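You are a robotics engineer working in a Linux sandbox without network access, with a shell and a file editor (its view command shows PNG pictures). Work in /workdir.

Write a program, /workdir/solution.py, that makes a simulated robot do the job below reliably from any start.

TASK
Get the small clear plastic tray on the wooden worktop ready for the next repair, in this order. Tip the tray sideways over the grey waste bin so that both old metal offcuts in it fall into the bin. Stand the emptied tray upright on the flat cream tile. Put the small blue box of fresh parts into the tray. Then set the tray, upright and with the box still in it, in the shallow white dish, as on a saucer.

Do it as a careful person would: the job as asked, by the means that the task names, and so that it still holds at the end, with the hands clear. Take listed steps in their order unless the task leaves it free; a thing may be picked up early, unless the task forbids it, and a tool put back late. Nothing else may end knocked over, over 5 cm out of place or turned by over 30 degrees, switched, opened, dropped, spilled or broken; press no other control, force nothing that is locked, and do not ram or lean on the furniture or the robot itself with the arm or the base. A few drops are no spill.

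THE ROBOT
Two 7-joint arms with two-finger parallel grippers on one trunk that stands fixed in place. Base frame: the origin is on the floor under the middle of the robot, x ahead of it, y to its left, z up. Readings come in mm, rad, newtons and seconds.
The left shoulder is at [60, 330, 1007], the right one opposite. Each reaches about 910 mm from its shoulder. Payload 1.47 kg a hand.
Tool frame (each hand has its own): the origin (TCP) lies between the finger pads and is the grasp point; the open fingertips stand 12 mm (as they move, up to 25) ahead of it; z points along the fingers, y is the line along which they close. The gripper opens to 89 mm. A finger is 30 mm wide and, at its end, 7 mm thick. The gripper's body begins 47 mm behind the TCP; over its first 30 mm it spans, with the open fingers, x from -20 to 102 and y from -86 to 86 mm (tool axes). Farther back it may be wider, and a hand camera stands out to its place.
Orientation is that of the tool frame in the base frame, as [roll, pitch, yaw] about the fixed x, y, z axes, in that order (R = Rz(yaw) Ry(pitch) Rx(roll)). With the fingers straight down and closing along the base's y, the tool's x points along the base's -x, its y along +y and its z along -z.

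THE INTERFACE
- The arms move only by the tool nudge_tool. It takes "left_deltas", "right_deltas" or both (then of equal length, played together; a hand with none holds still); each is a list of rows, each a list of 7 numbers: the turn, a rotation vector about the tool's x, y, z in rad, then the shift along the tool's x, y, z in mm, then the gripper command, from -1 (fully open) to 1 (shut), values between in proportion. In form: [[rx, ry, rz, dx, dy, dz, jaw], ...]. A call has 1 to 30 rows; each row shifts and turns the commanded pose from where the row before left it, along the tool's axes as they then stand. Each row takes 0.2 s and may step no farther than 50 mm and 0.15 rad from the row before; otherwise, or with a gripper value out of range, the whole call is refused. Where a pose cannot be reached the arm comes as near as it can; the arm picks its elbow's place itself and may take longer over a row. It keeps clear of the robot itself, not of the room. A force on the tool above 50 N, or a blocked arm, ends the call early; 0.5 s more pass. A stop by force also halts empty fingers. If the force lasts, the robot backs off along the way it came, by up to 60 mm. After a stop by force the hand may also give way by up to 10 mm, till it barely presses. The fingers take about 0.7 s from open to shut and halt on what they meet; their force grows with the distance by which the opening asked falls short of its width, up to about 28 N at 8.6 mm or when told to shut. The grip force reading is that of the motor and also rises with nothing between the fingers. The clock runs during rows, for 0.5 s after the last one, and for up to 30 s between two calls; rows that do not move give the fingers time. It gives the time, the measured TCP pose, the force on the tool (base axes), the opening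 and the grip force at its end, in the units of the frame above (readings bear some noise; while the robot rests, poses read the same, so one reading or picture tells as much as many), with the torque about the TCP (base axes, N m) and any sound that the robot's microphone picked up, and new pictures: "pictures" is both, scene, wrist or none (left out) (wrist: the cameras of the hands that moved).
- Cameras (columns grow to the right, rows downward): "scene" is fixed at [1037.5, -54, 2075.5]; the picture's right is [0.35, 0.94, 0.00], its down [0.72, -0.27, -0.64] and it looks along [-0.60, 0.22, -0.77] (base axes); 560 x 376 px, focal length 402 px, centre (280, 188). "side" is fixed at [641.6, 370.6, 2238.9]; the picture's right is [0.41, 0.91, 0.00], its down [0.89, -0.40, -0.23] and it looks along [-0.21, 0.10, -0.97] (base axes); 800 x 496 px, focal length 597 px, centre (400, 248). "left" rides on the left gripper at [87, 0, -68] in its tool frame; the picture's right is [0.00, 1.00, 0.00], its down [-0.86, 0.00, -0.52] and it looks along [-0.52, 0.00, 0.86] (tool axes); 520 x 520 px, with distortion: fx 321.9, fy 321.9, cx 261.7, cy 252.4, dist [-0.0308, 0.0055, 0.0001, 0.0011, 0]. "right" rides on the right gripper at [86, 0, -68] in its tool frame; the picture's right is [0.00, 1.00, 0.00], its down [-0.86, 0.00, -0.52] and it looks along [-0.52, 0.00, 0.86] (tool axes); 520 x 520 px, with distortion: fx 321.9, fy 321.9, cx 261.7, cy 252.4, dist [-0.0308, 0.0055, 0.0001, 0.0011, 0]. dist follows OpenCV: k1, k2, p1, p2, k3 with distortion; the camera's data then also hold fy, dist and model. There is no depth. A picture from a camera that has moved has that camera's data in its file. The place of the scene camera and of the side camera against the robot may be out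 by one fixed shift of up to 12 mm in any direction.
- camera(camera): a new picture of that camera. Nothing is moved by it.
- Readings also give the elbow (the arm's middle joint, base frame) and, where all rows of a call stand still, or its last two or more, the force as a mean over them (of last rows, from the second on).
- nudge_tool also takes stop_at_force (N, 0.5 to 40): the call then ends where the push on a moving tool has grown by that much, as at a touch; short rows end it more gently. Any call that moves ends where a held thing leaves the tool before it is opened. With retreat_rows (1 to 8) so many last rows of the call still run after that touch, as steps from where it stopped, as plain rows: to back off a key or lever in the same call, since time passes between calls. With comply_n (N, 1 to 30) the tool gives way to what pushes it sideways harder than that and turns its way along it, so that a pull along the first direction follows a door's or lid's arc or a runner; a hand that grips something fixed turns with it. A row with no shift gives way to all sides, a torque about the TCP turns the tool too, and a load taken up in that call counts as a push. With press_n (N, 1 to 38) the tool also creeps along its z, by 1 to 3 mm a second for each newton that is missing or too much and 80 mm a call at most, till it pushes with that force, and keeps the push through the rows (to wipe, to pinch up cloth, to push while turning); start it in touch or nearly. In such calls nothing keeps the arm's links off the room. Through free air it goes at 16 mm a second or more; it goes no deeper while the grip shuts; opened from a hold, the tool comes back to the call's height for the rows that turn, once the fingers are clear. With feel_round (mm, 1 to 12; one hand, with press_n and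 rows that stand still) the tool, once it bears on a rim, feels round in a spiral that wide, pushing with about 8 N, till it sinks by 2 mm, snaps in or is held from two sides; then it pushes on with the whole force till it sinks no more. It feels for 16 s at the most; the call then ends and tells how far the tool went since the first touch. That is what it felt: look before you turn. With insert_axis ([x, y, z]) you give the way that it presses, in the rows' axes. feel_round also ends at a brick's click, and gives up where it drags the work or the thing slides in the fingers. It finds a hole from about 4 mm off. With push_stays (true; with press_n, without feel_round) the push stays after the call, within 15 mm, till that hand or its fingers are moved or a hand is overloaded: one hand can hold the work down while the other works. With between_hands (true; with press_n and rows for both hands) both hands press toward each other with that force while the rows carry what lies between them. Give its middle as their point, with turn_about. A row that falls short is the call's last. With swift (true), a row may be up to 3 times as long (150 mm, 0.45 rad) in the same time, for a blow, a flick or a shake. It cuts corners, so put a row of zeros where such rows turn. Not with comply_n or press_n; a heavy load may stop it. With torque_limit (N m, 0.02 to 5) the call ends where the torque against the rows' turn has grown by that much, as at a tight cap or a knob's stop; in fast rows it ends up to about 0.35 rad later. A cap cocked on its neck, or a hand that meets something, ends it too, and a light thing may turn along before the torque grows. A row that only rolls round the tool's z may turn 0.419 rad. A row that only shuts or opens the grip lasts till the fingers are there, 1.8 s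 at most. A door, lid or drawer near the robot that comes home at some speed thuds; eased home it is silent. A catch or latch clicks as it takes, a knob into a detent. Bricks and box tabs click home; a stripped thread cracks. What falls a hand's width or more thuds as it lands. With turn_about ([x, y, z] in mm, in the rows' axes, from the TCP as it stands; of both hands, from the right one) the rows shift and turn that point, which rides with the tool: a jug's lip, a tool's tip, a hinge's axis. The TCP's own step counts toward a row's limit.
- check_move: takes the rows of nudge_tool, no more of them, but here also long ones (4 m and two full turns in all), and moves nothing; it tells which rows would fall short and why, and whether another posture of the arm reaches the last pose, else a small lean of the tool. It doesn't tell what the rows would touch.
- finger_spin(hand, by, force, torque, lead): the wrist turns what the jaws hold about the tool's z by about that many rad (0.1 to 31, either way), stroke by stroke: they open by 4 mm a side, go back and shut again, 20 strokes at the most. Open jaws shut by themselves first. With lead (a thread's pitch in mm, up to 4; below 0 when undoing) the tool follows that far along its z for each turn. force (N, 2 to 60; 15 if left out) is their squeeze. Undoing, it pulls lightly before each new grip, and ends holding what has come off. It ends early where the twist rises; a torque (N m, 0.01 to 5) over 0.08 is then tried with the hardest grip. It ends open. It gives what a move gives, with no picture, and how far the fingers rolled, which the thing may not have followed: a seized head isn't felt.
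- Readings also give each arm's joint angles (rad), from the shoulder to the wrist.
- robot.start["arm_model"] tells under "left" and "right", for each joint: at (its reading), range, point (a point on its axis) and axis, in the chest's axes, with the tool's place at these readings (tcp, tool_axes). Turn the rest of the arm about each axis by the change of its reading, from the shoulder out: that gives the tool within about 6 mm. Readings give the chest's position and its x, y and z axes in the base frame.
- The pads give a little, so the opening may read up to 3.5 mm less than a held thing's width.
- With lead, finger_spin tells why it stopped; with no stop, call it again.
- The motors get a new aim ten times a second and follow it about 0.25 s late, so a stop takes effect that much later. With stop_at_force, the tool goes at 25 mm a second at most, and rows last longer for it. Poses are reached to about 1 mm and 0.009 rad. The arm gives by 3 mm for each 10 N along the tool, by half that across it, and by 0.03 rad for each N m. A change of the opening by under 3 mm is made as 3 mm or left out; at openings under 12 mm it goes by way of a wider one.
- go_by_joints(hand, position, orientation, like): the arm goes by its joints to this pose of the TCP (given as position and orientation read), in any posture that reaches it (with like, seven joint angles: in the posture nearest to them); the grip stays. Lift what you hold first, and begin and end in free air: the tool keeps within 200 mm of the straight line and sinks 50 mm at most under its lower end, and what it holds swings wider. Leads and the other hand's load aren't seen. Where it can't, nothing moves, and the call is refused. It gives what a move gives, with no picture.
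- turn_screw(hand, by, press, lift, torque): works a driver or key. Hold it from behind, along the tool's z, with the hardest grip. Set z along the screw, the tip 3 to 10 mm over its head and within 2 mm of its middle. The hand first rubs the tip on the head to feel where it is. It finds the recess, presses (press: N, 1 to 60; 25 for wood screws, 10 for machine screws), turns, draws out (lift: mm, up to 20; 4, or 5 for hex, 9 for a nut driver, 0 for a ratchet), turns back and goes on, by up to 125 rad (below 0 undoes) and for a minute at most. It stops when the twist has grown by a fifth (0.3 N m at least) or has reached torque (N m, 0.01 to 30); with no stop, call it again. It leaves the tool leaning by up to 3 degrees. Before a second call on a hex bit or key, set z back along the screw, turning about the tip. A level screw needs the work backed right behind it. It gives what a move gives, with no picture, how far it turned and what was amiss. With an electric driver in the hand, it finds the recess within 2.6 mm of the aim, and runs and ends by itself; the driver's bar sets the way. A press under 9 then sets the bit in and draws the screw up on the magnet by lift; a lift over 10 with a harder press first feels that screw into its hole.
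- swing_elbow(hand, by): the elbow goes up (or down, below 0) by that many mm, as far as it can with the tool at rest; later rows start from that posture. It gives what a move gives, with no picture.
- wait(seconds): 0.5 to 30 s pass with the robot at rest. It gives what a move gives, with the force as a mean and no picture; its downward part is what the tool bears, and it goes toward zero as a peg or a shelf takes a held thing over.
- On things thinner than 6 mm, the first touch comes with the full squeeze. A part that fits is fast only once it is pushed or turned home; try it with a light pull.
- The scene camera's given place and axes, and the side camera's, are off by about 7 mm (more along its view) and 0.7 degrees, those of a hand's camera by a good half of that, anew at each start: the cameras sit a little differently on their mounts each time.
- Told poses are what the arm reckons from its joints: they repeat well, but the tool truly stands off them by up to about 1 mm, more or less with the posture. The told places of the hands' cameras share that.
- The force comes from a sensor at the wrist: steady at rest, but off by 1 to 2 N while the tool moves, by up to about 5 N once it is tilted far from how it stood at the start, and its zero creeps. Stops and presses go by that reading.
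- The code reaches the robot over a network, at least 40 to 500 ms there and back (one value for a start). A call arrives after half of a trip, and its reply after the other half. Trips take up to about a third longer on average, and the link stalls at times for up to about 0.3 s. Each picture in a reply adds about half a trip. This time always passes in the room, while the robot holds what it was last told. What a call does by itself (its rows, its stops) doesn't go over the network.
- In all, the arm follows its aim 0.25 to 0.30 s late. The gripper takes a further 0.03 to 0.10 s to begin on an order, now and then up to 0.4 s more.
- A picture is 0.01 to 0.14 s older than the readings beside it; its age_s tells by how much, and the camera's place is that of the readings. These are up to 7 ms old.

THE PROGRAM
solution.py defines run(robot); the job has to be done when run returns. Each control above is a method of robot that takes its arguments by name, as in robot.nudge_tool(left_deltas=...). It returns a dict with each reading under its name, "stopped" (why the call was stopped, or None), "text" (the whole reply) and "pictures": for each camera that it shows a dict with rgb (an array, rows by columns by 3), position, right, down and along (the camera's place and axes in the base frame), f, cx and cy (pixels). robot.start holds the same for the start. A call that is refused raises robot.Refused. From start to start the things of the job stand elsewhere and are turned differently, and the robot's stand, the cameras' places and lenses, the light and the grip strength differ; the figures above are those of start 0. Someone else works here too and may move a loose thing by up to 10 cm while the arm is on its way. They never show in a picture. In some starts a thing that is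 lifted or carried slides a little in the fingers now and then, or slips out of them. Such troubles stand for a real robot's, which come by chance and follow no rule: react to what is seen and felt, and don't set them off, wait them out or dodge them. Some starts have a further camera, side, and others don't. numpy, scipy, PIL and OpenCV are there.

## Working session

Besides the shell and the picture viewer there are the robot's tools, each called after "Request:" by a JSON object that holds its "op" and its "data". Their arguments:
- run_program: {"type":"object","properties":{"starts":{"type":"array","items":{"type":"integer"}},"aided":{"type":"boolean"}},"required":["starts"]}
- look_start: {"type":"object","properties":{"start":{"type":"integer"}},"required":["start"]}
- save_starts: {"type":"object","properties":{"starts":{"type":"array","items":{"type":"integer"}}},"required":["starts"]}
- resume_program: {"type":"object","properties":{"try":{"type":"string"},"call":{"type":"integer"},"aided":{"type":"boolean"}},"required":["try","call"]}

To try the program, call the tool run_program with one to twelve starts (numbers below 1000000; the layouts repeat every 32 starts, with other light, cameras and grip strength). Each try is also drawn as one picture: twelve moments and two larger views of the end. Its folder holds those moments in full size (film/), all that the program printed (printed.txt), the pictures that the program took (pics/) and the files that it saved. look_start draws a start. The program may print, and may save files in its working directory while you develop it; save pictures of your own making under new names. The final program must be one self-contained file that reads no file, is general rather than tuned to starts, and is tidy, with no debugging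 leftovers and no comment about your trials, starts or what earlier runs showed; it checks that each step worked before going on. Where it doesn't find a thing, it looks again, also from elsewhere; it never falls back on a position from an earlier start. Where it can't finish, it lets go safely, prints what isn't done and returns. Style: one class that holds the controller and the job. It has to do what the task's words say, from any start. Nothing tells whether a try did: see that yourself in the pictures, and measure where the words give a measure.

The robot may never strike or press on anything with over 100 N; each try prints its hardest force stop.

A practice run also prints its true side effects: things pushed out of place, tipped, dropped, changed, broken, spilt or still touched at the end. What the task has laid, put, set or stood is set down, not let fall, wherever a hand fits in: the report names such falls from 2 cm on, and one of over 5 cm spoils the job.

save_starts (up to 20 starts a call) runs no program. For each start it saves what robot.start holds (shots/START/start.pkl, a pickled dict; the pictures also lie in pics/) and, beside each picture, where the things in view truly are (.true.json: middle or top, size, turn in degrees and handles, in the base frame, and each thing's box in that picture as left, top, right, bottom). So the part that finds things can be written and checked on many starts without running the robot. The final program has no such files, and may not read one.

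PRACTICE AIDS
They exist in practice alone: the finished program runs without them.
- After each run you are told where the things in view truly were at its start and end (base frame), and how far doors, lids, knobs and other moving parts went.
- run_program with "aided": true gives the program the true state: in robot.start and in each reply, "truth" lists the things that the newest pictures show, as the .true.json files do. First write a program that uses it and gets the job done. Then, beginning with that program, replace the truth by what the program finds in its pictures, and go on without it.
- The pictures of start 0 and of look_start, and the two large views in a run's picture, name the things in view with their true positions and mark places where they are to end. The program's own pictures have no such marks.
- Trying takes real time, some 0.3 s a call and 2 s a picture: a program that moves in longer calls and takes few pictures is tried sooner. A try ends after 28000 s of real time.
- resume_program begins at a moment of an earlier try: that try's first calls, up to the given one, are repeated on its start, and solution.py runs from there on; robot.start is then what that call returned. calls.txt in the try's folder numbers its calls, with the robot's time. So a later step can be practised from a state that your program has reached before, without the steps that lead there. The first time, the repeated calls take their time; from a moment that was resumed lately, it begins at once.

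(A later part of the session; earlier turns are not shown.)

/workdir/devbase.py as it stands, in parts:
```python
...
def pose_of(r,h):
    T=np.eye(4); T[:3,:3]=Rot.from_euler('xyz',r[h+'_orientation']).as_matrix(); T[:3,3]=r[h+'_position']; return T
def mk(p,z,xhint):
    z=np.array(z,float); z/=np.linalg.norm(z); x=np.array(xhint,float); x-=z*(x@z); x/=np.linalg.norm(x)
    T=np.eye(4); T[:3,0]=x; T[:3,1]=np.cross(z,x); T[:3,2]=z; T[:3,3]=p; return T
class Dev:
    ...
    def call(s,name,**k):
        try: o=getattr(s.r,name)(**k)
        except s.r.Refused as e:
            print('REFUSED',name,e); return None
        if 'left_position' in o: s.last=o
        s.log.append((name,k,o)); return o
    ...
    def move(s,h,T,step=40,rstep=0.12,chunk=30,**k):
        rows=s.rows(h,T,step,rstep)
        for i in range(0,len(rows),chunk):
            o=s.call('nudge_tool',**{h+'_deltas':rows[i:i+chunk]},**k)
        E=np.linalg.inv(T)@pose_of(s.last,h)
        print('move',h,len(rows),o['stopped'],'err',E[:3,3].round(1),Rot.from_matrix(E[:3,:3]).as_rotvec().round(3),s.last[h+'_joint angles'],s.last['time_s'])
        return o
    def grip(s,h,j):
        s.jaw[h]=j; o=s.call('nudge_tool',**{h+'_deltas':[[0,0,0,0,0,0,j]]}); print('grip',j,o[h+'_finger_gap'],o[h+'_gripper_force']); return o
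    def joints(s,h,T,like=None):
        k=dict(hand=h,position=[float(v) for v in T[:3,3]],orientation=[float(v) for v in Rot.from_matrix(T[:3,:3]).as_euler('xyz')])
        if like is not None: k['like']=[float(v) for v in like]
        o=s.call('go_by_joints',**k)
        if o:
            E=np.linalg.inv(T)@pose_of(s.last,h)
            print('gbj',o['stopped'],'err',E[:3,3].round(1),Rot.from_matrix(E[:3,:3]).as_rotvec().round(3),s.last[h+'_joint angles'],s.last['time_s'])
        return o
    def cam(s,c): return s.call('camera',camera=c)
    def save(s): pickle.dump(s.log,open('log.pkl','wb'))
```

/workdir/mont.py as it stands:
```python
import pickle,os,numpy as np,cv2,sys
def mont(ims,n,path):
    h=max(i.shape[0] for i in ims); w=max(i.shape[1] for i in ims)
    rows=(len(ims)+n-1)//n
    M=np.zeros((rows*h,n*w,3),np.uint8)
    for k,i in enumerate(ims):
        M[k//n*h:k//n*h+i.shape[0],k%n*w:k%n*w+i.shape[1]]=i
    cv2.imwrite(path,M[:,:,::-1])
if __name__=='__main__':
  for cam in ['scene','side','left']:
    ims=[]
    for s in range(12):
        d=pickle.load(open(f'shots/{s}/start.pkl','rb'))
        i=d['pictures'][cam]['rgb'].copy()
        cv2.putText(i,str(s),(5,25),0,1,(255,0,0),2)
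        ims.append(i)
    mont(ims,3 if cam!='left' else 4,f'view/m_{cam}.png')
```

```bash
cd /workdir; cat > kin.py <<'E'
import numpy as np
from scipy.spatial.transform import Rotation as Rot
def skew(a): return np.array([[0,-a[2],a[1]],[a[2],0,-a[0]],[-a[1],a[0],0]])
class Arm:
    def __init__(s,start,hand):
        m=start['arm_model'][hand]; s.hand=hand
        C=np.array(start['chest axes'],float).T; c=np.array(start['chest position'],float)
        s.lo,s.hi=np.array(m['range']).T
        s.axis=np.array(m['axis'])@C.T; s.axis/=np.linalg.norm(s.axis,axis=1)[:,None]
        s.point=np.array(m['point'])@C.T+c
        s.tool=np.eye(4); s.tool[:3,:3]=Rot.from_matrix(C@np.array(m['tool_axes']).T).as_matrix(); s.tool[:3,3]=C@m['tcp']+c
        L=s.links(-np.array(m['at'])[None])[0]
        s.axis=np.einsum('jab,jb->ja',L[:,:3,:3],s.axis); s.point=np.einsum('jab,jb->ja',L[:,:3,:3],s.point)+L[:,:3,3]
        s.tool=L[6]@s.tool
    def links(s,Q):
        out=np.empty((len(Q),7,4,4)); T=np.eye(4)
        for j in range(7):
            K=skew(s.axis[j]); M=np.zeros((len(Q),4,4)); M[:,3,3]=1
            M[:,:3,:3]=np.eye(3)+np.sin(Q[:,j])[:,None,None]*K+(1-np.cos(Q[:,j]))[:,None,None]*(K@K)
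            M[:,:3,3]=s.point[j]-M[:,:3,:3]@s.point[j]
            T=T@M; out[:,j]=T
        return out
    def fk(s,Q): return s.links(np.atleast_2d(Q))[:,6]@s.tool
    def jac(s,Q):
        L=s.links(Q); T=L[:,6]@s.tool
        a=np.einsum('njab,jb->nja',L[:,:,:3,:3],s.axis); p=np.einsum('njab,jb->nja',L[:,:,:3,:3],s.point)+L[:,:,:3,3]
        J=np.concatenate([np.cross(a,T[:,None,:3,3]-p)/300,a],2).transpose(0,2,1)
        return T,J
    def ik(s,T,Q,iters=40,margin=0.05):
        Q=np.array(np.atleast_2d(Q),float); T=np.broadcast_to(T,(len(Q),4,4))
        for i in range(iters):
            F,J=s.jac(Q)
            e=np.concatenate([(T[:,:3,3]-F[:,:3,3])/300,Rot.from_matrix(T[:,:3,:3]@F[:,:3,:3].transpose(0,2,1)).as_rotvec()],1)
            n=np.linalg.norm(e,axis=1)
            if n.max()<1e-5: break
            dq=(J.transpose(0,2,1)@np.linalg.solve(J@J.transpose(0,2,1)+np.eye(6)*(1e-4+0.02*n*n)[:,None,None],e[:,:,None]))[:,:,0]
            dq*=np.minimum(1,0.5/(np.abs(dq).max(1)+1e-9))[:,None]
            Q=np.clip(Q+dq,s.lo+margin,s.hi-margin)
        return Q,n
E
python3 - <<'E'
import pickle,numpy as np
from kin import *; from devbase import pose_of
np.set_printoptions(precision=3,suppress=True,linewidth=150)
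log=pickle.load(open('runs/003_start3/log.pkl','rb'))
for h in ('left','right'):
    a=Arm(log[0][2],h); print(a.point,a.axis,a.tool,sep='\n')
for n,k,o in log[:8]+log[-8:-6]:
    if 'right_position' in o:
        E=np.linalg.inv(pose_of(o,'right'))@a.fk(np.array(o['right_joint angles']))[0]; print(n,o['right_joint angles'],E[:3,3],Rot.from_matrix(E[:3,:3]).as_rotvec())
E
```

```text
[[  60.     329.9   1007.   ]
 [  60.     329.9   1007.   ]
 [  59.943  329.871 1299.988]
 [ 112.46   329.908 1300.01 ]
 [  34.953  329.924 1642.494]
 [  34.953  329.924 1642.494]
 [ -41.018  329.956 1739.532]]
[[ 0.  0. -1.]
 [-0.  1.  0.]
 [ 0. -0. -1.]
 [ 0.  1.  0.]
 [-0. -0. -1.]
 [-0.  1. -0.]
 [ 0.  0. -1.]]
[[  -1.       0.      -0.     -40.955]
 [  -0.      -1.      -0.     329.99 ]
 [  -0.      -0.       1.    1889.332]
 [   0.       0.       0.       1.   ]]
[[  60.    -330.1   1007.   ]
 [  60.    -330.1   1007.   ]
 [  60.    -330.135 1299.988]
 [ 112.532 -330.096 1300.01 ]
 [  35.015 -330.149 1642.443]
 [  35.015 -330.149 1642.443]
 [ -40.992 -330.093 1739.404]]
[[ 0.  0.  1.]
 [-0.  1.  0.]
 [-0.  0.  1.]
 [-0.  1. -0.]
 [-0.  0.  1.]
 [-0.  1. -0.]
 [-0.  0.  1.]]
[[  -1.       0.      -0.     -41.065]
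 [  -0.      -1.       0.    -330.041]
 [  -0.       0.       1.    1889.204]
 [   0.       0.       0.       1.   ]]
start [0.909, -0.656, -0.45, 1.737, -0.295, 1.995, -2.721] [-0.072 -0.398  0.096] [-0.     0.001  0.001]
nudge_tool [1.176, -0.101, -1.073, 1.318, -0.093, 1.873, -3.063] [ 0.031  0.077 -0.007] [-0.  0.  0.]
nudge_tool [1.92, -0.646, -1.112, 1.271, -0.672, 2.082, -3.061] [-0.056 -0.012  0.098] [ 0.002  0.    -0.001]
nudge_tool [2.552, -1.173, -0.485, 1.175, -1.473, 2.691, -3.06] [-0.225  0.063 -0.047] [ 0.001 -0.    -0.   ]
nudge_tool [2.552, -1.171, -0.487, 1.175, -1.473, 2.691, -3.061] [-0.326  0.768 -0.414] [ 0.001 -0.001 -0.001]
nudge_tool [2.552, -1.173, -0.487, 1.175, -1.473, 2.691, -3.061] [-0.474  0.401  0.286] [ 0.001 -0.    -0.001]
go_by_joints [0.66, 0.012, -0.396, 1.56, -0.143, 1.059, 0.302] [ 0.626  0.29  -0.942] [0.    0.004 0.   ]
go_by_joints [0.66, 0.012, -0.394, 1.56, -0.143, 1.059, 0.302] [ 0.411 -0.447 -0.479] [0.    0.002 0.   ]
```

```bash
cd /workdir; cat > exp2.py <<'E'
def reach(d,arms,h,T,seed=None):
    a=arms[h]; q0=np.array(d.last[h+'_joint angles']) if seed is None else np.array(seed)
    S=q0+np.random.default_rng(0).normal(0,.7,(80,7))*[1,.5,1,.5,1,1,3]; S[0]=q0
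    Q,n=a.ik(T,np.clip(S,a.lo,a.hi),60); Q=Q[n<1e-3]
    q=Q[np.argmin((((Q-q0)*[1,1,1,1,1,1,.3])**2).sum(1))]; print('want',q.round(3))
    return d.joints(h,T,q)
def run(robot):
    d=Dev(robot); h='right'; arms={k:Arm(robot.start,k) for k in ('left','right')}
    reach(d,arms,h,mk([560,-250,1229],[.3,0,-.95],[1,0,0]),[0,0,0,1.5,0,1.2,0]); d.cam('right')
    d.move(h,mk([620,-220,1229],[.5,.1,-.8],[1,0,0]),chunk=3); d.cam('right')
    d.move(h,mk([700,-200,1150],[.6,.1,-.8],[1,0,0]),chunk=3); d.cam('right')
    d.move(h,mk([780,-150,1100],[.7,.2,-.7],[1,0,0]),chunk=3); d.cam('right');d.cam('side');d.cam('scene')
    d.move(h,mk([800,-134,970],[.7,.3,-.7],[1,0,0]),chunk=3); d.cam('right')
    d.move(h,mk([721,-200,1000],[.6,.1,-.8],[1,0,0]),chunk=3); d.cam('right')
    d.move(h,mk([631,-161,970],[.5,0,-.86],[1,0,0]),chunk=3); d.cam('right')
    d.move(h,mk([631,-161,1100],[.5,0,-.86],[1,0,0]),chunk=3); d.cam('right')
    d.move(h,mk([600,-250,1250],[.5,0,-.86],[1,0,0]),chunk=3)
    for by in (-20,-60,200):
        o=d.call('swing_elbow',hand=h,by=by); print('swing',o['right_joint angles'],o['right_elbow'],o['time_s'],o['text'].split('\n')[-3])
    q=np.array(d.last['right_joint angles'])
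    T=mk([600,-250,1250],[.5,0,-.86],[1,0,0])
    reach(d,arms,h,T,[.9,.3,-1,1.5,0,1.2,0])
    for y in (-350,-450,-350,-250): d.move(h,mk([600,y,1250],[.5,0,-.86],[1,0,0]),chunk=30)
    reach(d,arms,h,T,[-.9,.3,1,1.5,0,1.2,0])
    for y in (-350,-450,-350,-250): d.move(h,mk([600,y,1250],[.5,0,-.86],[1,0,0]),chunk=30)
    reach(d,arms,h,mk([400,-200,1320],[0,0,-1],[1,0,0]),[0,0,0,1.5,0,1.2,0])
    reach(d,arms,'left',mk([400,100,1380],[0,-.86,-.52],[0,.52,-.86]) if 0 else mk([400,110,1400],[0,-.86,.52],[0,.52,.86]))
    d.cam('left'); d.cam('scene')
    for j in (-.5,0,1,-1): d.grip(h,j); 
    d.move(h,mk([400,-200,1320],[0,0,-1],[0,-1,0])); d.cam('left')
    for j in (-.6,0,.7,1): d.grip(h,j); d.cam('left')
    d.save()
E
cat devbase.py kin.py exp2.py > solution.py
```

```text
(no output)
```

Request:
{"op": "run_program", "data": {"starts": [3], "aided": true}}

```text
start 3: the program ran to its end; ended at 59 s after 53 calls; force stops 0; side effects: none; picture: runs/004_start3/film.png
truly, at the start (base frame, mm): screw tray middle [631.0, -161.0, 904.0], turned 176.0 degrees; waste bin middle [508.0, 85.0, 1030.0], turned -53.0 degrees; ceramic soldering tile middle [721.0, -248.0, 901.0], turned -123.0 degrees; motors box middle [735.0, -42.0, 912.0], turned 100.0 degrees; screw tray top [631.0, -161.0, 899.0], turned 176.0 degrees; parts dish middle [818.0, -134.0, 903.0], turned 68.0 degrees; cable box middle [831.0, 244.0, 1337.0], turned -42.0 degrees
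truly, at the end (base frame, mm): screw tray middle [631.0, -161.0, 904.0], turned 176.0 degrees; waste bin middle [508.0, 85.0, 1030.0], turned -53.0 degrees; metal offcut middle [630.0, -176.0, 900.0], turned 176.0 degrees; metal offcut middle [632.0, -146.0, 900.0], turned 176.0 degrees; ceramic soldering tile middle [721.0, -248.0, 901.0], turned -123.0 degrees; motors box middle [735.0, -42.0, 912.0], turned 100.0 degrees; screw tray top [631.0, -161.0, 899.0], turned 176.0 degrees; parts dish middle [818.0, -134.0, 903.0], turned 68.0 degrees; cable box middle [831.0, 244.0, 1337.0], turned -42.0 degrees
truly, parts that move: cameras drawer slides from 0 (shut) to 130 (open) mm: 0 at the start, 0 to 0 on the way, 0 at the end; motors drawer slides from 0 (shut) to 130 (open) mm: 0 at the start, 0 to 0 on the way, 0 at the end; shields drawer slides from 0 (shut) to 130 (open) mm: 0 at the start, 0 to 0 on the way, 0 at the end; boards drawer slides from 0 (shut) to 130 (open) mm: 0 at the start, 0 to 0 on the way, 0 at the end; kitchen scale tare button slides from 0 (shut) to 2 (open) mm: -0 at the start, -0 to -0 on the way, -0 at the end; picks drawer slides from 0 (shut) to 130 (open) mm: 0 at the start, 0 to 0 on the way, 0 at the end; tested drawer slides from 0 (shut) to 130 (open) mm: 0 at the start, 0 to 0 on the way, 0 at the end; grey cupboard drawer slides from 0 (shut) to 475 (open) mm: 0 at the start, 0 to 0 on the way, 0 at the end
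.482, 0.134, -0.175, 2.075, -0.307, 0.449, 0.553] 17.1
move right 4 None err [-1.   0.7 -0. ] [-0.001  0.002  0.003] [0.478, 0.023, -0.145, 1.829, -0.23, 0.799, 0.457] 19.6
move right 5 None err [0.1 0.2 1.7] [-0.    -0.003  0.003] [0.403, -0.08, -0.206, 1.517, -0.122, 1.19, 0.211] 22.2
swing [1.714, -0.347, -1.206, 1.484, -0.564, 1.304, 0.471] [120.1, -404.0, 1288.8] 24.1 right_elbow: [120.1, -404.0, 1288.8]
swing [2.124, -0.806, -1.04, 1.431, -1.159, 1.669, 0.726] [199.8, -470.9, 1229.0] 25.5 right_elbow: [199.8, -470.9, 1229.0]
swing [1.007, -0.108, -0.752, 1.51, -0.206, 1.203, 0.264] [94.1, -344.0, 1302.1] 27.5 right hand out of reach, approached as far as the arm can: row 1
want [ 1.017 -0.116 -0.758  1.515 -0.214  1.2    0.267]
gbj None err [-0.5  0.2 -0.1] [-0.001 -0.003  0.003] [1.009, -0.115, -0.752, 1.513, -0.213, 1.204, 0.269] 28.4
move right 3 None err [ 0.2 -0.3  0.4] [ 0.003  0.005 -0.003] [0.922, -0.176, -0.845, 1.552, -0.166, 1.175, 0.066] 29.7
move right 3 None err [ 1.2 -1.1 -0.5] [-0.001 -0.005 -0.004] [0.853, -0.093, -1.045, 1.47, 0.026, 1.206, -0.22] 30.9
move right 3 None err [-1.   2.7  0.2] [-0.005  0.     0.003] [0.871, -0.168, -0.808, 1.55, -0.155, 1.182, 0.063] 32.1
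move right 3 None err [ 0.5 -1.4 -0.6] [0.008 0.    0.002] [0.908, -0.105, -0.665, 1.513, -0.183, 1.197, 0.251] 33.4
want [-0.901 -0.156  0.964  1.518  0.089  1.187  0.08 ]
gbj None err [-0.  -0.3  0.4] [ 0.003  0.002 -0.002] [-0.833, -0.145, 0.908, 1.524, 0.072, 1.182, 0.091] 36.2
move right 3 None err [ 0.4 -0.3 -1.4] [ 0.001 -0.005 -0.003] [-0.857, -0.141, 0.723, 1.534, 0.162, 1.196, -0.138] 37.5
move right 3 None err [-0.9 -0.4  0.3] [-0.001  0.004  0.   ] [-0.899, -0.066, 0.592, 1.489, 0.201, 1.203, -0.323] 38.7
move right 3 None err [0.5 0.3 0.7] [-0.003  0.002  0.002] [-0.881, -0.148, 0.742, 1.545, 0.169, 1.182, -0.138] 40.1
move right 3 None err [ 0.1  1.1 -0.6] [-0.003 -0.007  0.002] [-0.796, -0.127, 0.885, 1.508, 0.044, 1.197, 0.108] 42.1
want [ 0.187  0.033  0.188  0.89  -0.008  2.22   0.371]
gbj None err [0.3 0.6 0. ] [ 0.002  0.004 -0.003] [-0.195, 0.03, 0.586, 0.901, -0.019, 2.211, 0.377] 44.2
want [-0.75  -0.589  0.548  2.318  2.374  1.979 -1.586]
REFUSED go_by_joints it found no way there; nothing moved
grip -0.5 66.7 0.1
grip 0 44.9 0.1
grip 1 0.0 18.6
grip -1 88.8 0.1
move right 14 None err [-0.4 -0.1 -0.4] [0.002 0.002 0.   ] [-0.129, 0.042, 0.534, 0.883, -0.03, 2.224, 1.957] 53.8
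grip -0.6 71.0 0.0
grip 0 44.9 0.0
grip 0.7 13.5 0.1
grip 1 0.0 22.7
```

```bash
cd /workdir; head -12 runs/004_start3/printed.txt; python3 - <<'E'
import pickle
from mont import mont
log=pickle.load(open('runs/004_start3/log.pkl','rb'))
ims=[o['pictures']['right']['rgb'] for n,k,o in log if n=='camera' and 'right' in o['pictures']]
mont(ims,4,'view/a.png')
E
```

```text
want [ 0.091 -0.048  0.089  1.433 -0.05   1.456  0.179]
gbj None err [-0.3  0.4 -0.6] [ 0.002  0.001 -0.   ] [0.272, -0.051, -0.086, 1.433, -0.059, 1.457, 0.185] 4.1
move right 3 None err [-0.2 -0.5  0.4] [-0.008 -0.003 -0.001] [0.276, -0.054, -0.077, 1.574, -0.012, 1.058, 0.237] 5.6
move right 3 None err [ 0.6 -0.9  0.4] [ 0.005 -0.004  0.002] [0.274, 0.141, -0.073, 1.62, -0.014, 0.733, 0.255] 7.1
move right 3 None err [ 1.1  0.9 -1.2] [ 0.002  0.006 -0.001] [0.267, 0.398, -0.031, 1.51, 0.094, 0.424, 0.284] 9.3
move right 4 None err [ 0.1 -0.7  0.6] [-0.002  0.    -0.005] [0.141, 0.611, 0.154, 1.573, 0.26, 0.152, 0.147] 13.4
move right 3 None err [ 0.2 -0.  -1.1] [-0.    -0.001  0.006] [0.284, 0.291, -0.094, 1.855, 0.014, 0.347, 0.239] 14.9
move right 3 None err [-0.8 -0.1  1.7] [ 0.002  0.    -0.006] [0.482, 0.134, -0.175, 2.075, -0.307, 0.449, 0.553] 17.1
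move right 4 None err [-1.   0.7 -0. ] [-0.001  0.002  0.003] [0.478, 0.023, -0.145, 1.829, -0.23, 0.799, 0.457] 19.6
move right 5 None err [0.1 0.2 1.7] [-0.    -0.003  0.003] [0.403, -0.08, -0.206, 1.517, -0.122, 1.19, 0.211] 22.2
swing [1.714, -0.347, -1.206, 1.484, -0.564, 1.304, 0.471] [120.1, -404.0, 1288.8] 24.1 right_elbow: [120.1, -404.0, 1288.8]
swing [2.124, -0.806, -1.04, 1.431, -1.159, 1.669, 0.726] [199.8, -470.9, 1229.0] 25.5 right_elbow: [199.8, -470.9, 1229.0]
```

View /workdir/view/a.png

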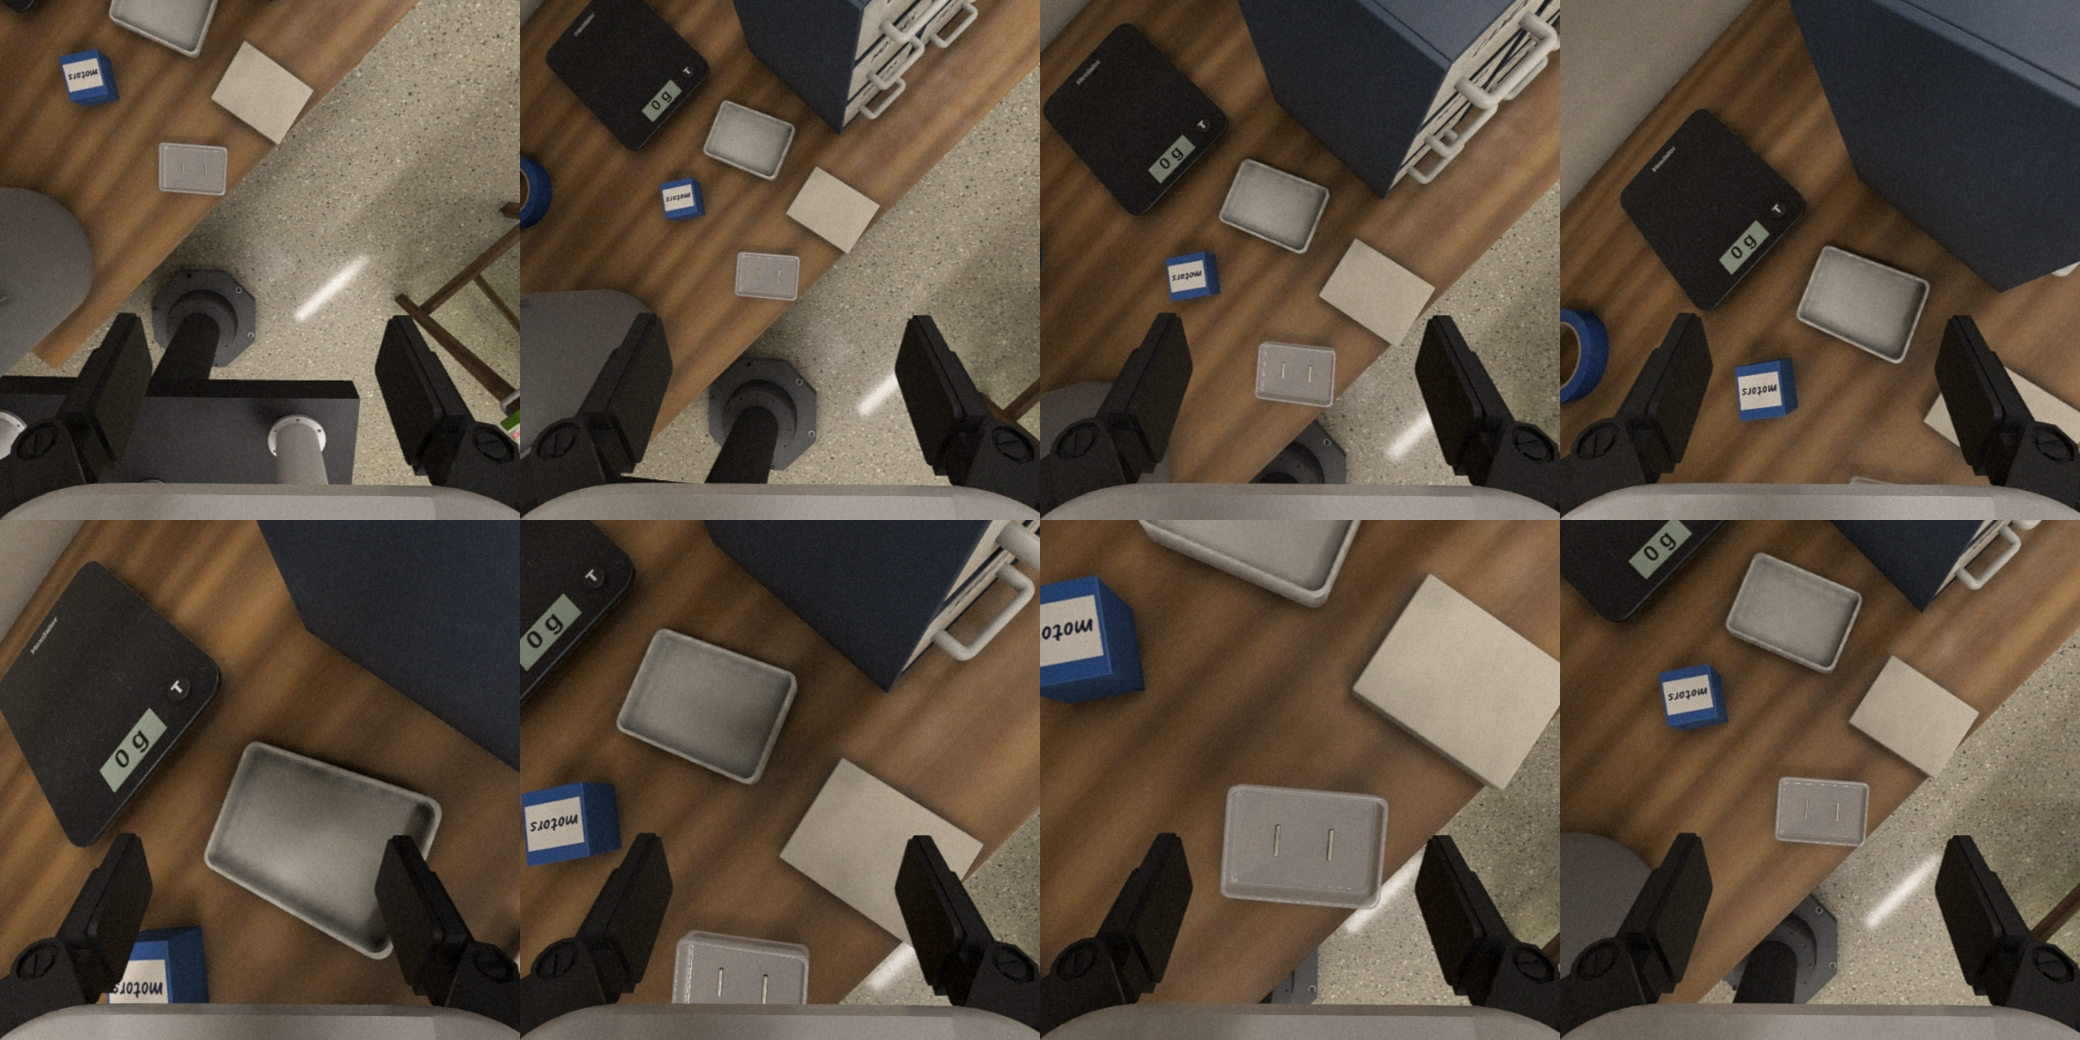

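```bash
cd /workdir; python3 - <<'E'
s=open('exp2.py').read()
s=s[:s.index('def run')]+'''
def run(robot):
    d=Dev(robot); h='right'; arms={k:Arm(robot.start,k) for k in ('left','right')}
    reach(d,arms,h,mk([400,-200,1320],[0,0,-1],[1,0,0]),[0,0,0,1.5,0,1.2,0])
    reach(d,arms,'left',mk([400,30,1400],[0,-.86,-.52],[0,.52,-.86]))
    d.cam('left'); d.cam('scene')
    d.move(h,mk([400,-200,1320],[0,0,-1],[0,-1,0])); d.cam('left')
    d.move(h,mk([400,-130,1360],[0,0,-1],[0,-1,0])); d.cam('left')
    for j in (-.6,0,.7,1): d.grip(h,j); d.cam('left')
    d.grip(h,-.35)
    d.move(h,mk([400,-130,1360],[0,0,-1],[1,0,0])); d.cam('left')
    d.move(h,mk([400,-200,1320],[0,0,-1],[1,0,0]))
    d.move(h,mk([400,-200,1320],[0,0,-1],[0,1,0])); d.cam('left')
    d.move(h,mk([400,-330,1229],[0,0,-1],[0,1,0])); d.cam('left')
    d.save()
'''
open('exp3.py','w').write(s)
E
cat devbase.py kin.py exp3.py > solution.py
```

```text
(no output)
```

Request:
{"op": "run_program", "data": {"starts": [3]}}

```text
start 3: the program ran to its end; ended at 28 s after 24 calls; force stops 0; side effects: none; picture: runs/005_start3/film.png
truly, at the start (base frame, mm): screw tray middle [631.0, -161.0, 904.0], turned 176.0 degrees; waste bin middle [508.0, 85.0, 1030.0], turned -53.0 degrees; ceramic soldering tile middle [721.0, -248.0, 901.0], turned -123.0 degrees; motors box middle [735.0, -42.0, 912.0], turned 100.0 degrees; screw tray top [631.0, -161.0, 899.0], turned 176.0 degrees; parts dish middle [818.0, -134.0, 903.0], turned 68.0 degrees; cable box middle [831.0, 244.0, 1337.0], turned -42.0 degrees
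truly, at the end (base frame, mm): screw tray middle [631.0, -161.0, 904.0], turned 176.0 degrees; waste bin middle [508.0, 85.0, 1030.0], turned -53.0 degrees; metal offcut middle [630.0, -176.0, 900.0], turned 176.0 degrees; ceramic soldering tile middle [721.0, -248.0, 901.0], turned -123.0 degrees; motors box middle [735.0, -42.0, 912.0], turned 100.0 degrees; screw tray top [631.0, -161.0, 899.0], turned 176.0 degrees; parts dish middle [818.0, -134.0, 903.0], turned 68.0 degrees
want [ 0.187  0.033  0.188  0.89  -0.008  2.22   0.371]
gbj None err [ 0.2 -0.1 -0.5] [-0.001  0.002 -0.002] [0.377, 0.035, -0.012, 0.885, 0.0, 2.222, 0.363] 4.3
want [-0.986 -0.382  0.786  1.388  1.401  1.88   1.909]
gbj None err [-0.1  0.3 -0.2] [ 0.     0.002 -0.004] [-0.895, -0.346, 0.757, 1.384, 1.344, 1.838, 1.922] 6.2
move right 14 None err [ 0.  -0.2 -0.3] [-0.001  0.002  0.002] [0.391, 0.035, -0.026, 0.883, 0.0, 2.222, 1.937] 9.9
move right 3 None err [39.3  0.1 23.8] [0.004 0.    0.   ] [0.44, 0.3, 0.007, 0.403, -0.005, 2.435, 2.014] 11.2
grip -0.6 71.0 0.0
grip 0 44.9 0.0
grip 0.7 12.9 0.1
grip 1 0.0 22.8
grip -0.35 60.1 0.1
move right 14 None err [-1.7 36.8 23.5] [4.000e-03 1.000e-03 1.462e+00] [0.426, 0.284, 0.051, 0.429, -0.021, 2.423, 1.92] 18.8
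move right 13 None err [1.1 0.1 0.8] [-0.002 -0.002 -0.002] [0.216, 0.035, 0.157, 0.89, -0.007, 2.218, 0.367] 22.1
move right 14 None err [ 0.3 -0.7 -0.3] [0.002 0.    0.001] [0.192, 0.033, 0.185, 0.888, -0.007, 2.222, -1.199] 25.8
move right 4 None err [-0.6 -0.5 -0.3] [0.002 0.002 0.002] [0.054, -0.316, -0.04, 1.59, -0.01, 1.869, -1.557] 27.5
```

```bash
cd /workdir; cat > vis.py <<'E'
import numpy as np,cv2
def proj(p,P):
    v=np.asarray(P,float)-p['position']; z=v@p['along']; x=v@p['right']/z; y=v@p['down']/z
    if 'dist' in p:
        k1,k2,p1,p2,k3=p['dist']; r=x*x+y*y; g=1+r*(k1+r*(k2+r*k3))
        x,y=x*g+2*p1*x*y+p2*(r+2*x*x),y*g+p1*(r+2*y*y)+2*p2*x*y
    return np.stack([p['cx']+p['f']*x,p['cy']+p.get('fy',p['f'])*y],-1)
def plane(p,o,a,b,ra,rb,k=2,grid=20,gain=1.0):
    A,B=np.meshgrid(np.arange(ra[0],ra[1],1/k),np.arange(rb[0],rb[1],1/k))
    uv=proj(p,np.array(o)+A[...,None]*np.array(a)+B[...,None]*np.array(b)).astype(np.float32)
    im=cv2.remap(p['rgb'],uv[...,0],uv[...,1],cv2.INTER_CUBIC)
    im=(255*(im/255.)**(1/gain)).astype(np.uint8)
    if grid:
        ov=im.copy()
        for x in range(int(np.ceil(ra[0]/grid)*grid),int(ra[1]),grid):
            cv2.line(ov,(int((x-ra[0])*k),0),(int((x-ra[0])*k),im.shape[0]),(255,0,0) if x==0 else (0,255,255),1)
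        for y in range(int(np.ceil(rb[0]/grid)*grid),int(rb[1]),grid):
            cv2.line(ov,(0,int((y-rb[0])*k)),(im.shape[1],int((y-rb[0])*k)),(255,0,0) if y==0 else (0,255,255),1)
        im=cv2.addWeighted(im,.6,ov,.4,0)
        for x in range(int(np.ceil(ra[0]/grid/2)*grid*2),int(ra[1]),grid*2): cv2.putText(im,str(x),(int((x-ra[0])*k),10),0,.35,(255,255,0),1)
        for y in range(int(np.ceil(rb[0]/grid/2)*grid*2),int(rb[1]),grid*2): cv2.putText(im,str(y),(0,int((y-rb[0])*k)),0,.35,(255,255,0),1)
    return im
E
python3 - <<'E'
import pickle
from mont import mont; from vis import *; from devbase import pose_of
log=pickle.load(open('runs/005_start3/log.pkl','rb'))
ims=[]
for n,k,o in log:
    if 'right_position' in o: T=pose_of(o,'right'); g=o['right_finger_gap']
    if n=='camera' and 'left' in o['pictures']:
        p=o['pictures']['left']; v=T[:3,:3].T@(p['position']-T[:3,3]); print(v.round(),g)
        ax=T[:3,1] if abs(v[0])>abs(v[1]) else T[:3,0]
        ims.append(plane(p,T[:3,3],ax,T[:3,2],(-120,120),(-210,40),k=2,gain=1.6))
mont([ims[i] for i in (0,1,2,3,4,5,6,8)],4,'view/a.png')
E
```

```text
[   0. -332.  -41.] 88.8
[-333.    2.  -41.] 88.8
[-302.    1.  -25.] 88.8
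[-302.    1.  -25.] 71.0
[-302.    1.  -25.] 44.9
[-302.    1.  -25.] 12.9
[-302.    1.  -25.] 0.0
[-298.  -33.  -24.] 60.1
[332.  -1. -41.] 60.1
[ 463.   -2. -131.] 60.1
```

View /workdir/view/a.png

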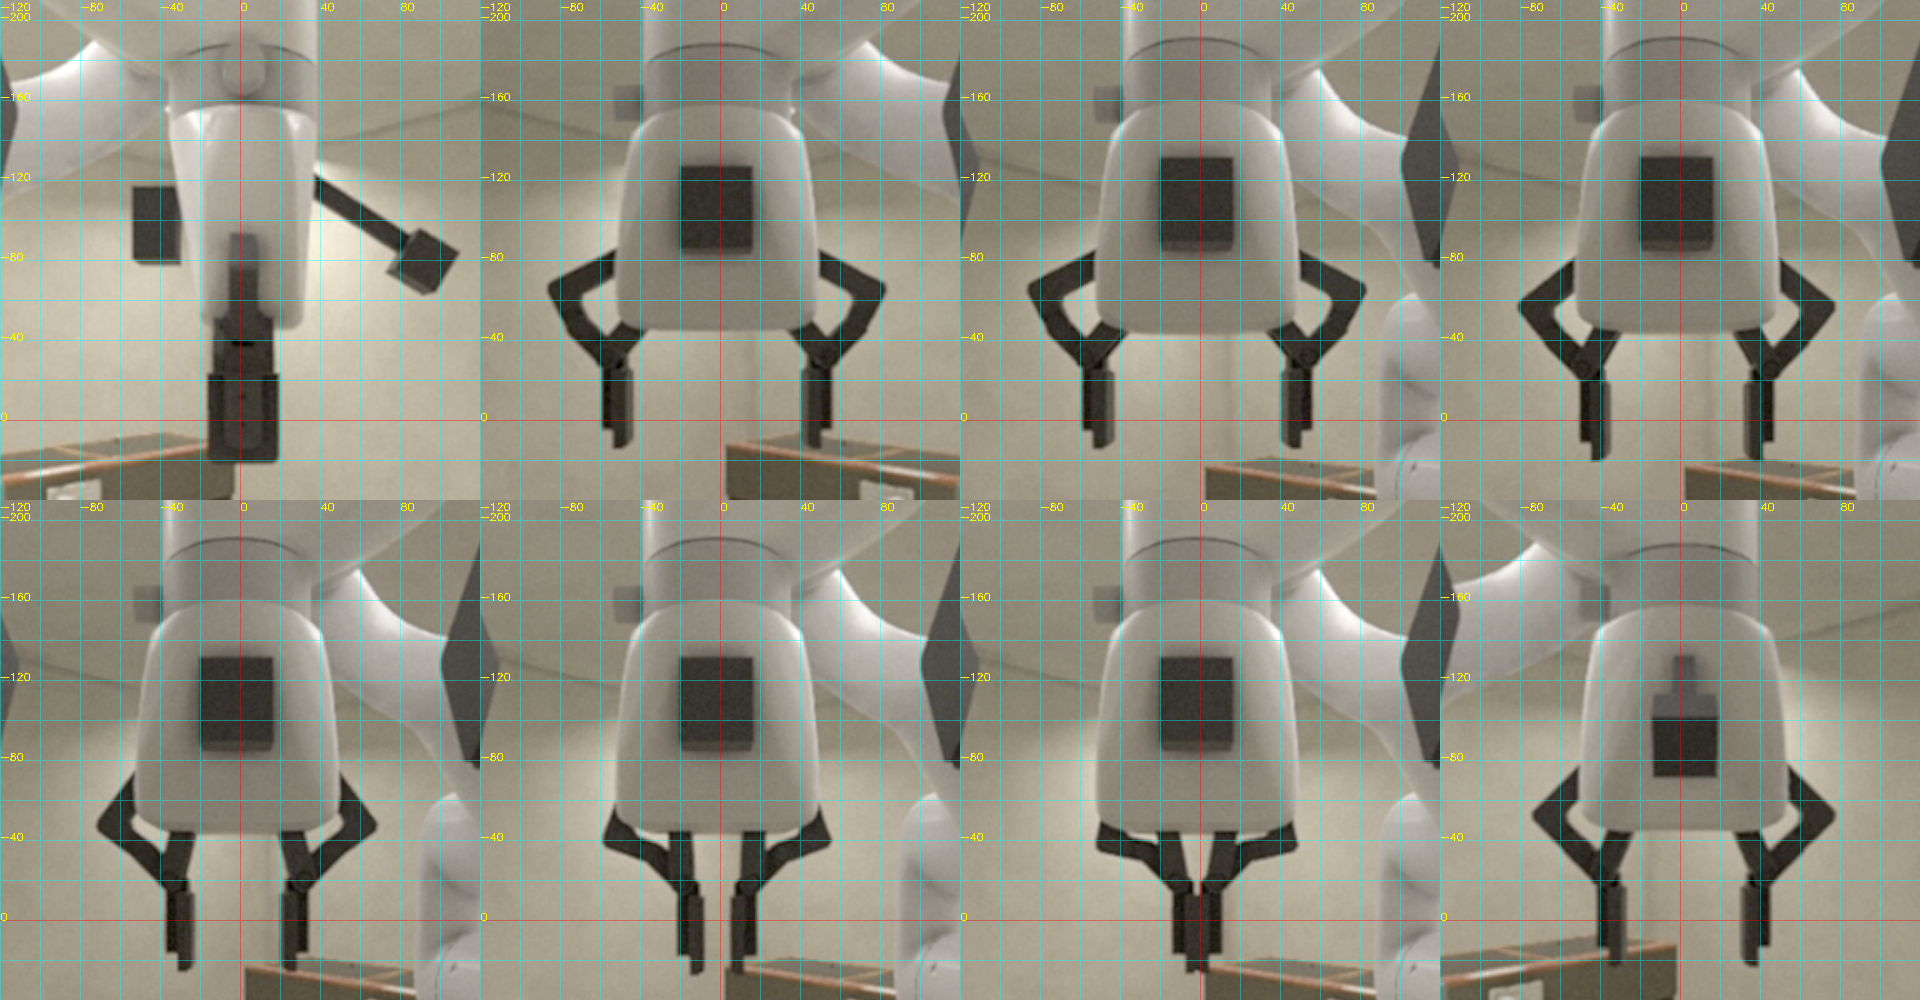

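```bash
cd /workdir
python3 - <<'E'
import pickle
from mont import mont; from vis import *; from kin import *
# capsules in the zero pose, from the shoulder: link, a, b, radius
C=[(0,(0,0,-200),(0,0,0),50),
(1,(0,45,0),(0,60,50),46),(1,(0,60,50),(0,0,150),46),(1,(0,0,150),(0,0,190),46),
(2,(0,0,190),(52,-10,293),46),
(3,(52,45,293),(20,70,350),42),(3,(20,70,350),(-25,0,450),42),
(4,(-25,0,450),(-25,0,520),40),(4,(-25,0,520),(-25,-45,600),38),(4,(-25,-45,600),(-25,-40,635),38),
(5,(-25,5,635),(-101,0,635),40),(5,(-101,0,625),(-101,0,700),39)]
def draw(p,arm,q,k=1):
    im=cv2.resize(p['rgb'],None,fx=k,fy=k,interpolation=cv2.INTER_CUBIC); L=arm.links(np.array([q]))[0]
    for j in range(6):
        m=np.zeros(im.shape[:2],np.uint8)
        for l,a,b,r in C:
            if l!=j: continue
            for t in np.linspace(0,1,8):
                P=L[l,:3,:3]@(arm.point[0]+np.array(a)*(1-t)+np.array(b)*t)+L[l,:3,3]
                S=np.random.default_rng(0).normal(size=(400,3)); S*=r/np.linalg.norm(S,axis=1)[:,None]
                if (P-p['position'])@p['along']<100: continue
                cv2.fillConvexPoly(m,cv2.convexHull(((proj(p,P+S)+.5)*k).astype(np.int32)),255)
        cv2.drawContours(im,cv2.findContours(m,cv2.RETR_EXTERNAL,cv2.CHAIN_APPROX_NONE)[0],-1,[(255,0,0),(0,160,0),(0,0,255),(255,0,255),(0,200,200),(255,128,0)][j],1)
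    return im
log=pickle.load(open('runs/005_start3/log.pkl','rb')); a=Arm(log[0][2],'right'); ims=[]
for n,k,o in log:
    if 'right_position' in o: q=o['right_joint angles']
    if n=='camera' and 'left' in o['pictures']: last=draw(o['pictures']['left'],a,q)
ims.append(last)
log=pickle.load(open('runs/004_start3/log.pkl','rb'))
for n,k,o in log[:18]:
    if 'right_position' in o: q=o['right_joint angles']
    if n=='camera' and 'side' in o['pictures']: ims.append(draw(o['pictures']['side'],a,q,1.3)[100:620,100:700])
    if n=='camera' and 'scene' in o['pictures']: ims.append(draw(o['pictures']['scene'],a,q,1.4)[0:520,0:600])
for s,c,h,k,y,x in [(3,'scene','left',2,0,100),(4,'side','left',1.5,0,600),(1,'side','left',1.6,0,700)]:
    d=pickle.load(open(f'shots/{s}/start.pkl','rb')); ims.append(draw(d['pictures'][c],Arm(d,h),d[h+'_joint angles'],k)[y:y+520,x:x+600])
mont(ims,3,'view/a.png')
E
```

```text
(no output)
```

View /workdir/view/a.png

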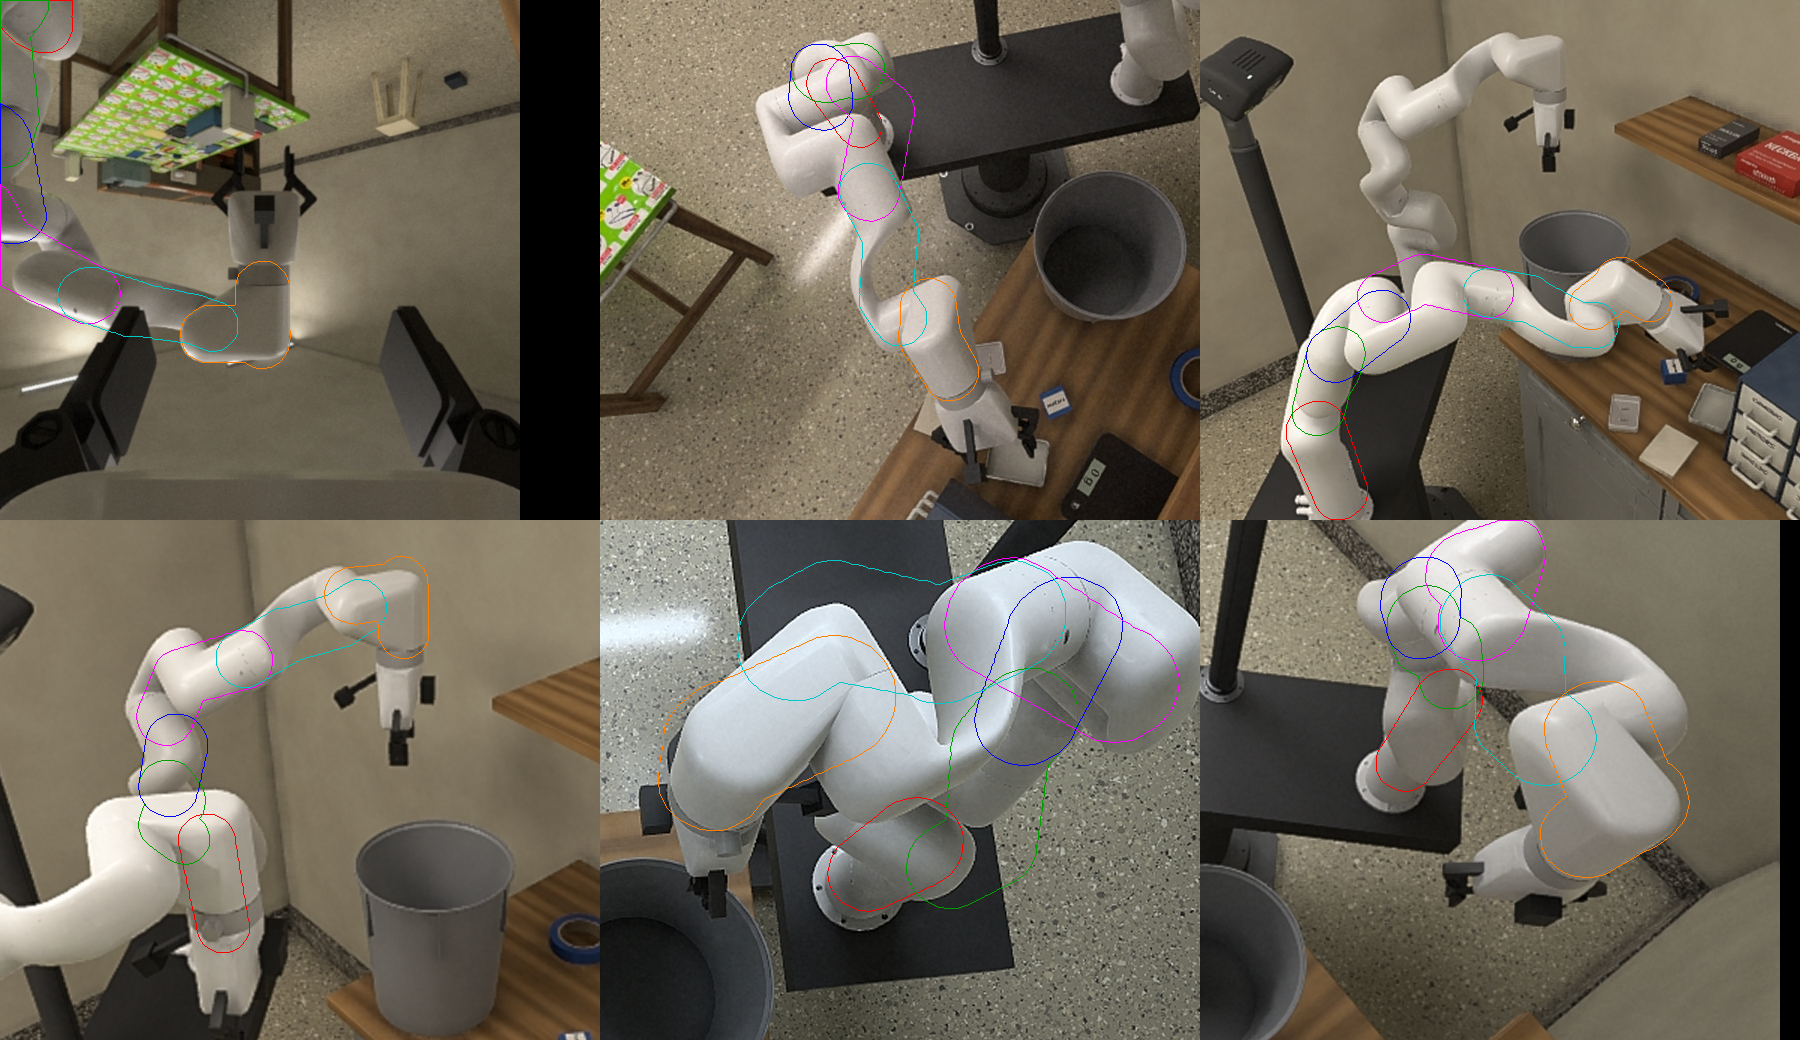

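```bash
cd /workdir; python3 - <<'E'
s=open('exp2.py').read()
s=s[:s.index('def run')]+'''
def run(robot):
    d=Dev(robot); h='right'; arms={k:Arm(robot.start,k) for k in ('left','right')}
    reach(d,arms,'left',mk([250,200,1380],[0,-.86,-.52],[0,.52,-.86]))
    for q in [(0,0.2,0,1.77,0,1.2,0),(0,0.2,0,1.77,1.57,1.2,0),(0,0.2,0,1.77,1.57,.3,0),(-.7,0.2,0,1.77,0,1.2,0),(-1.57,0.2,0,2.2,0,1.57,0),(-1.57,0.2,0,2.8,0,1.57,0)]:
        d.joints(h,arms[h].fk(np.array(q))[0],q); d.cam('left'); d.cam('side')
    d.save()
'''
open('exp3.py','w').write(s)
E
cat devbase.py kin.py exp3.py > solution.py
```

```text
(no output)
```

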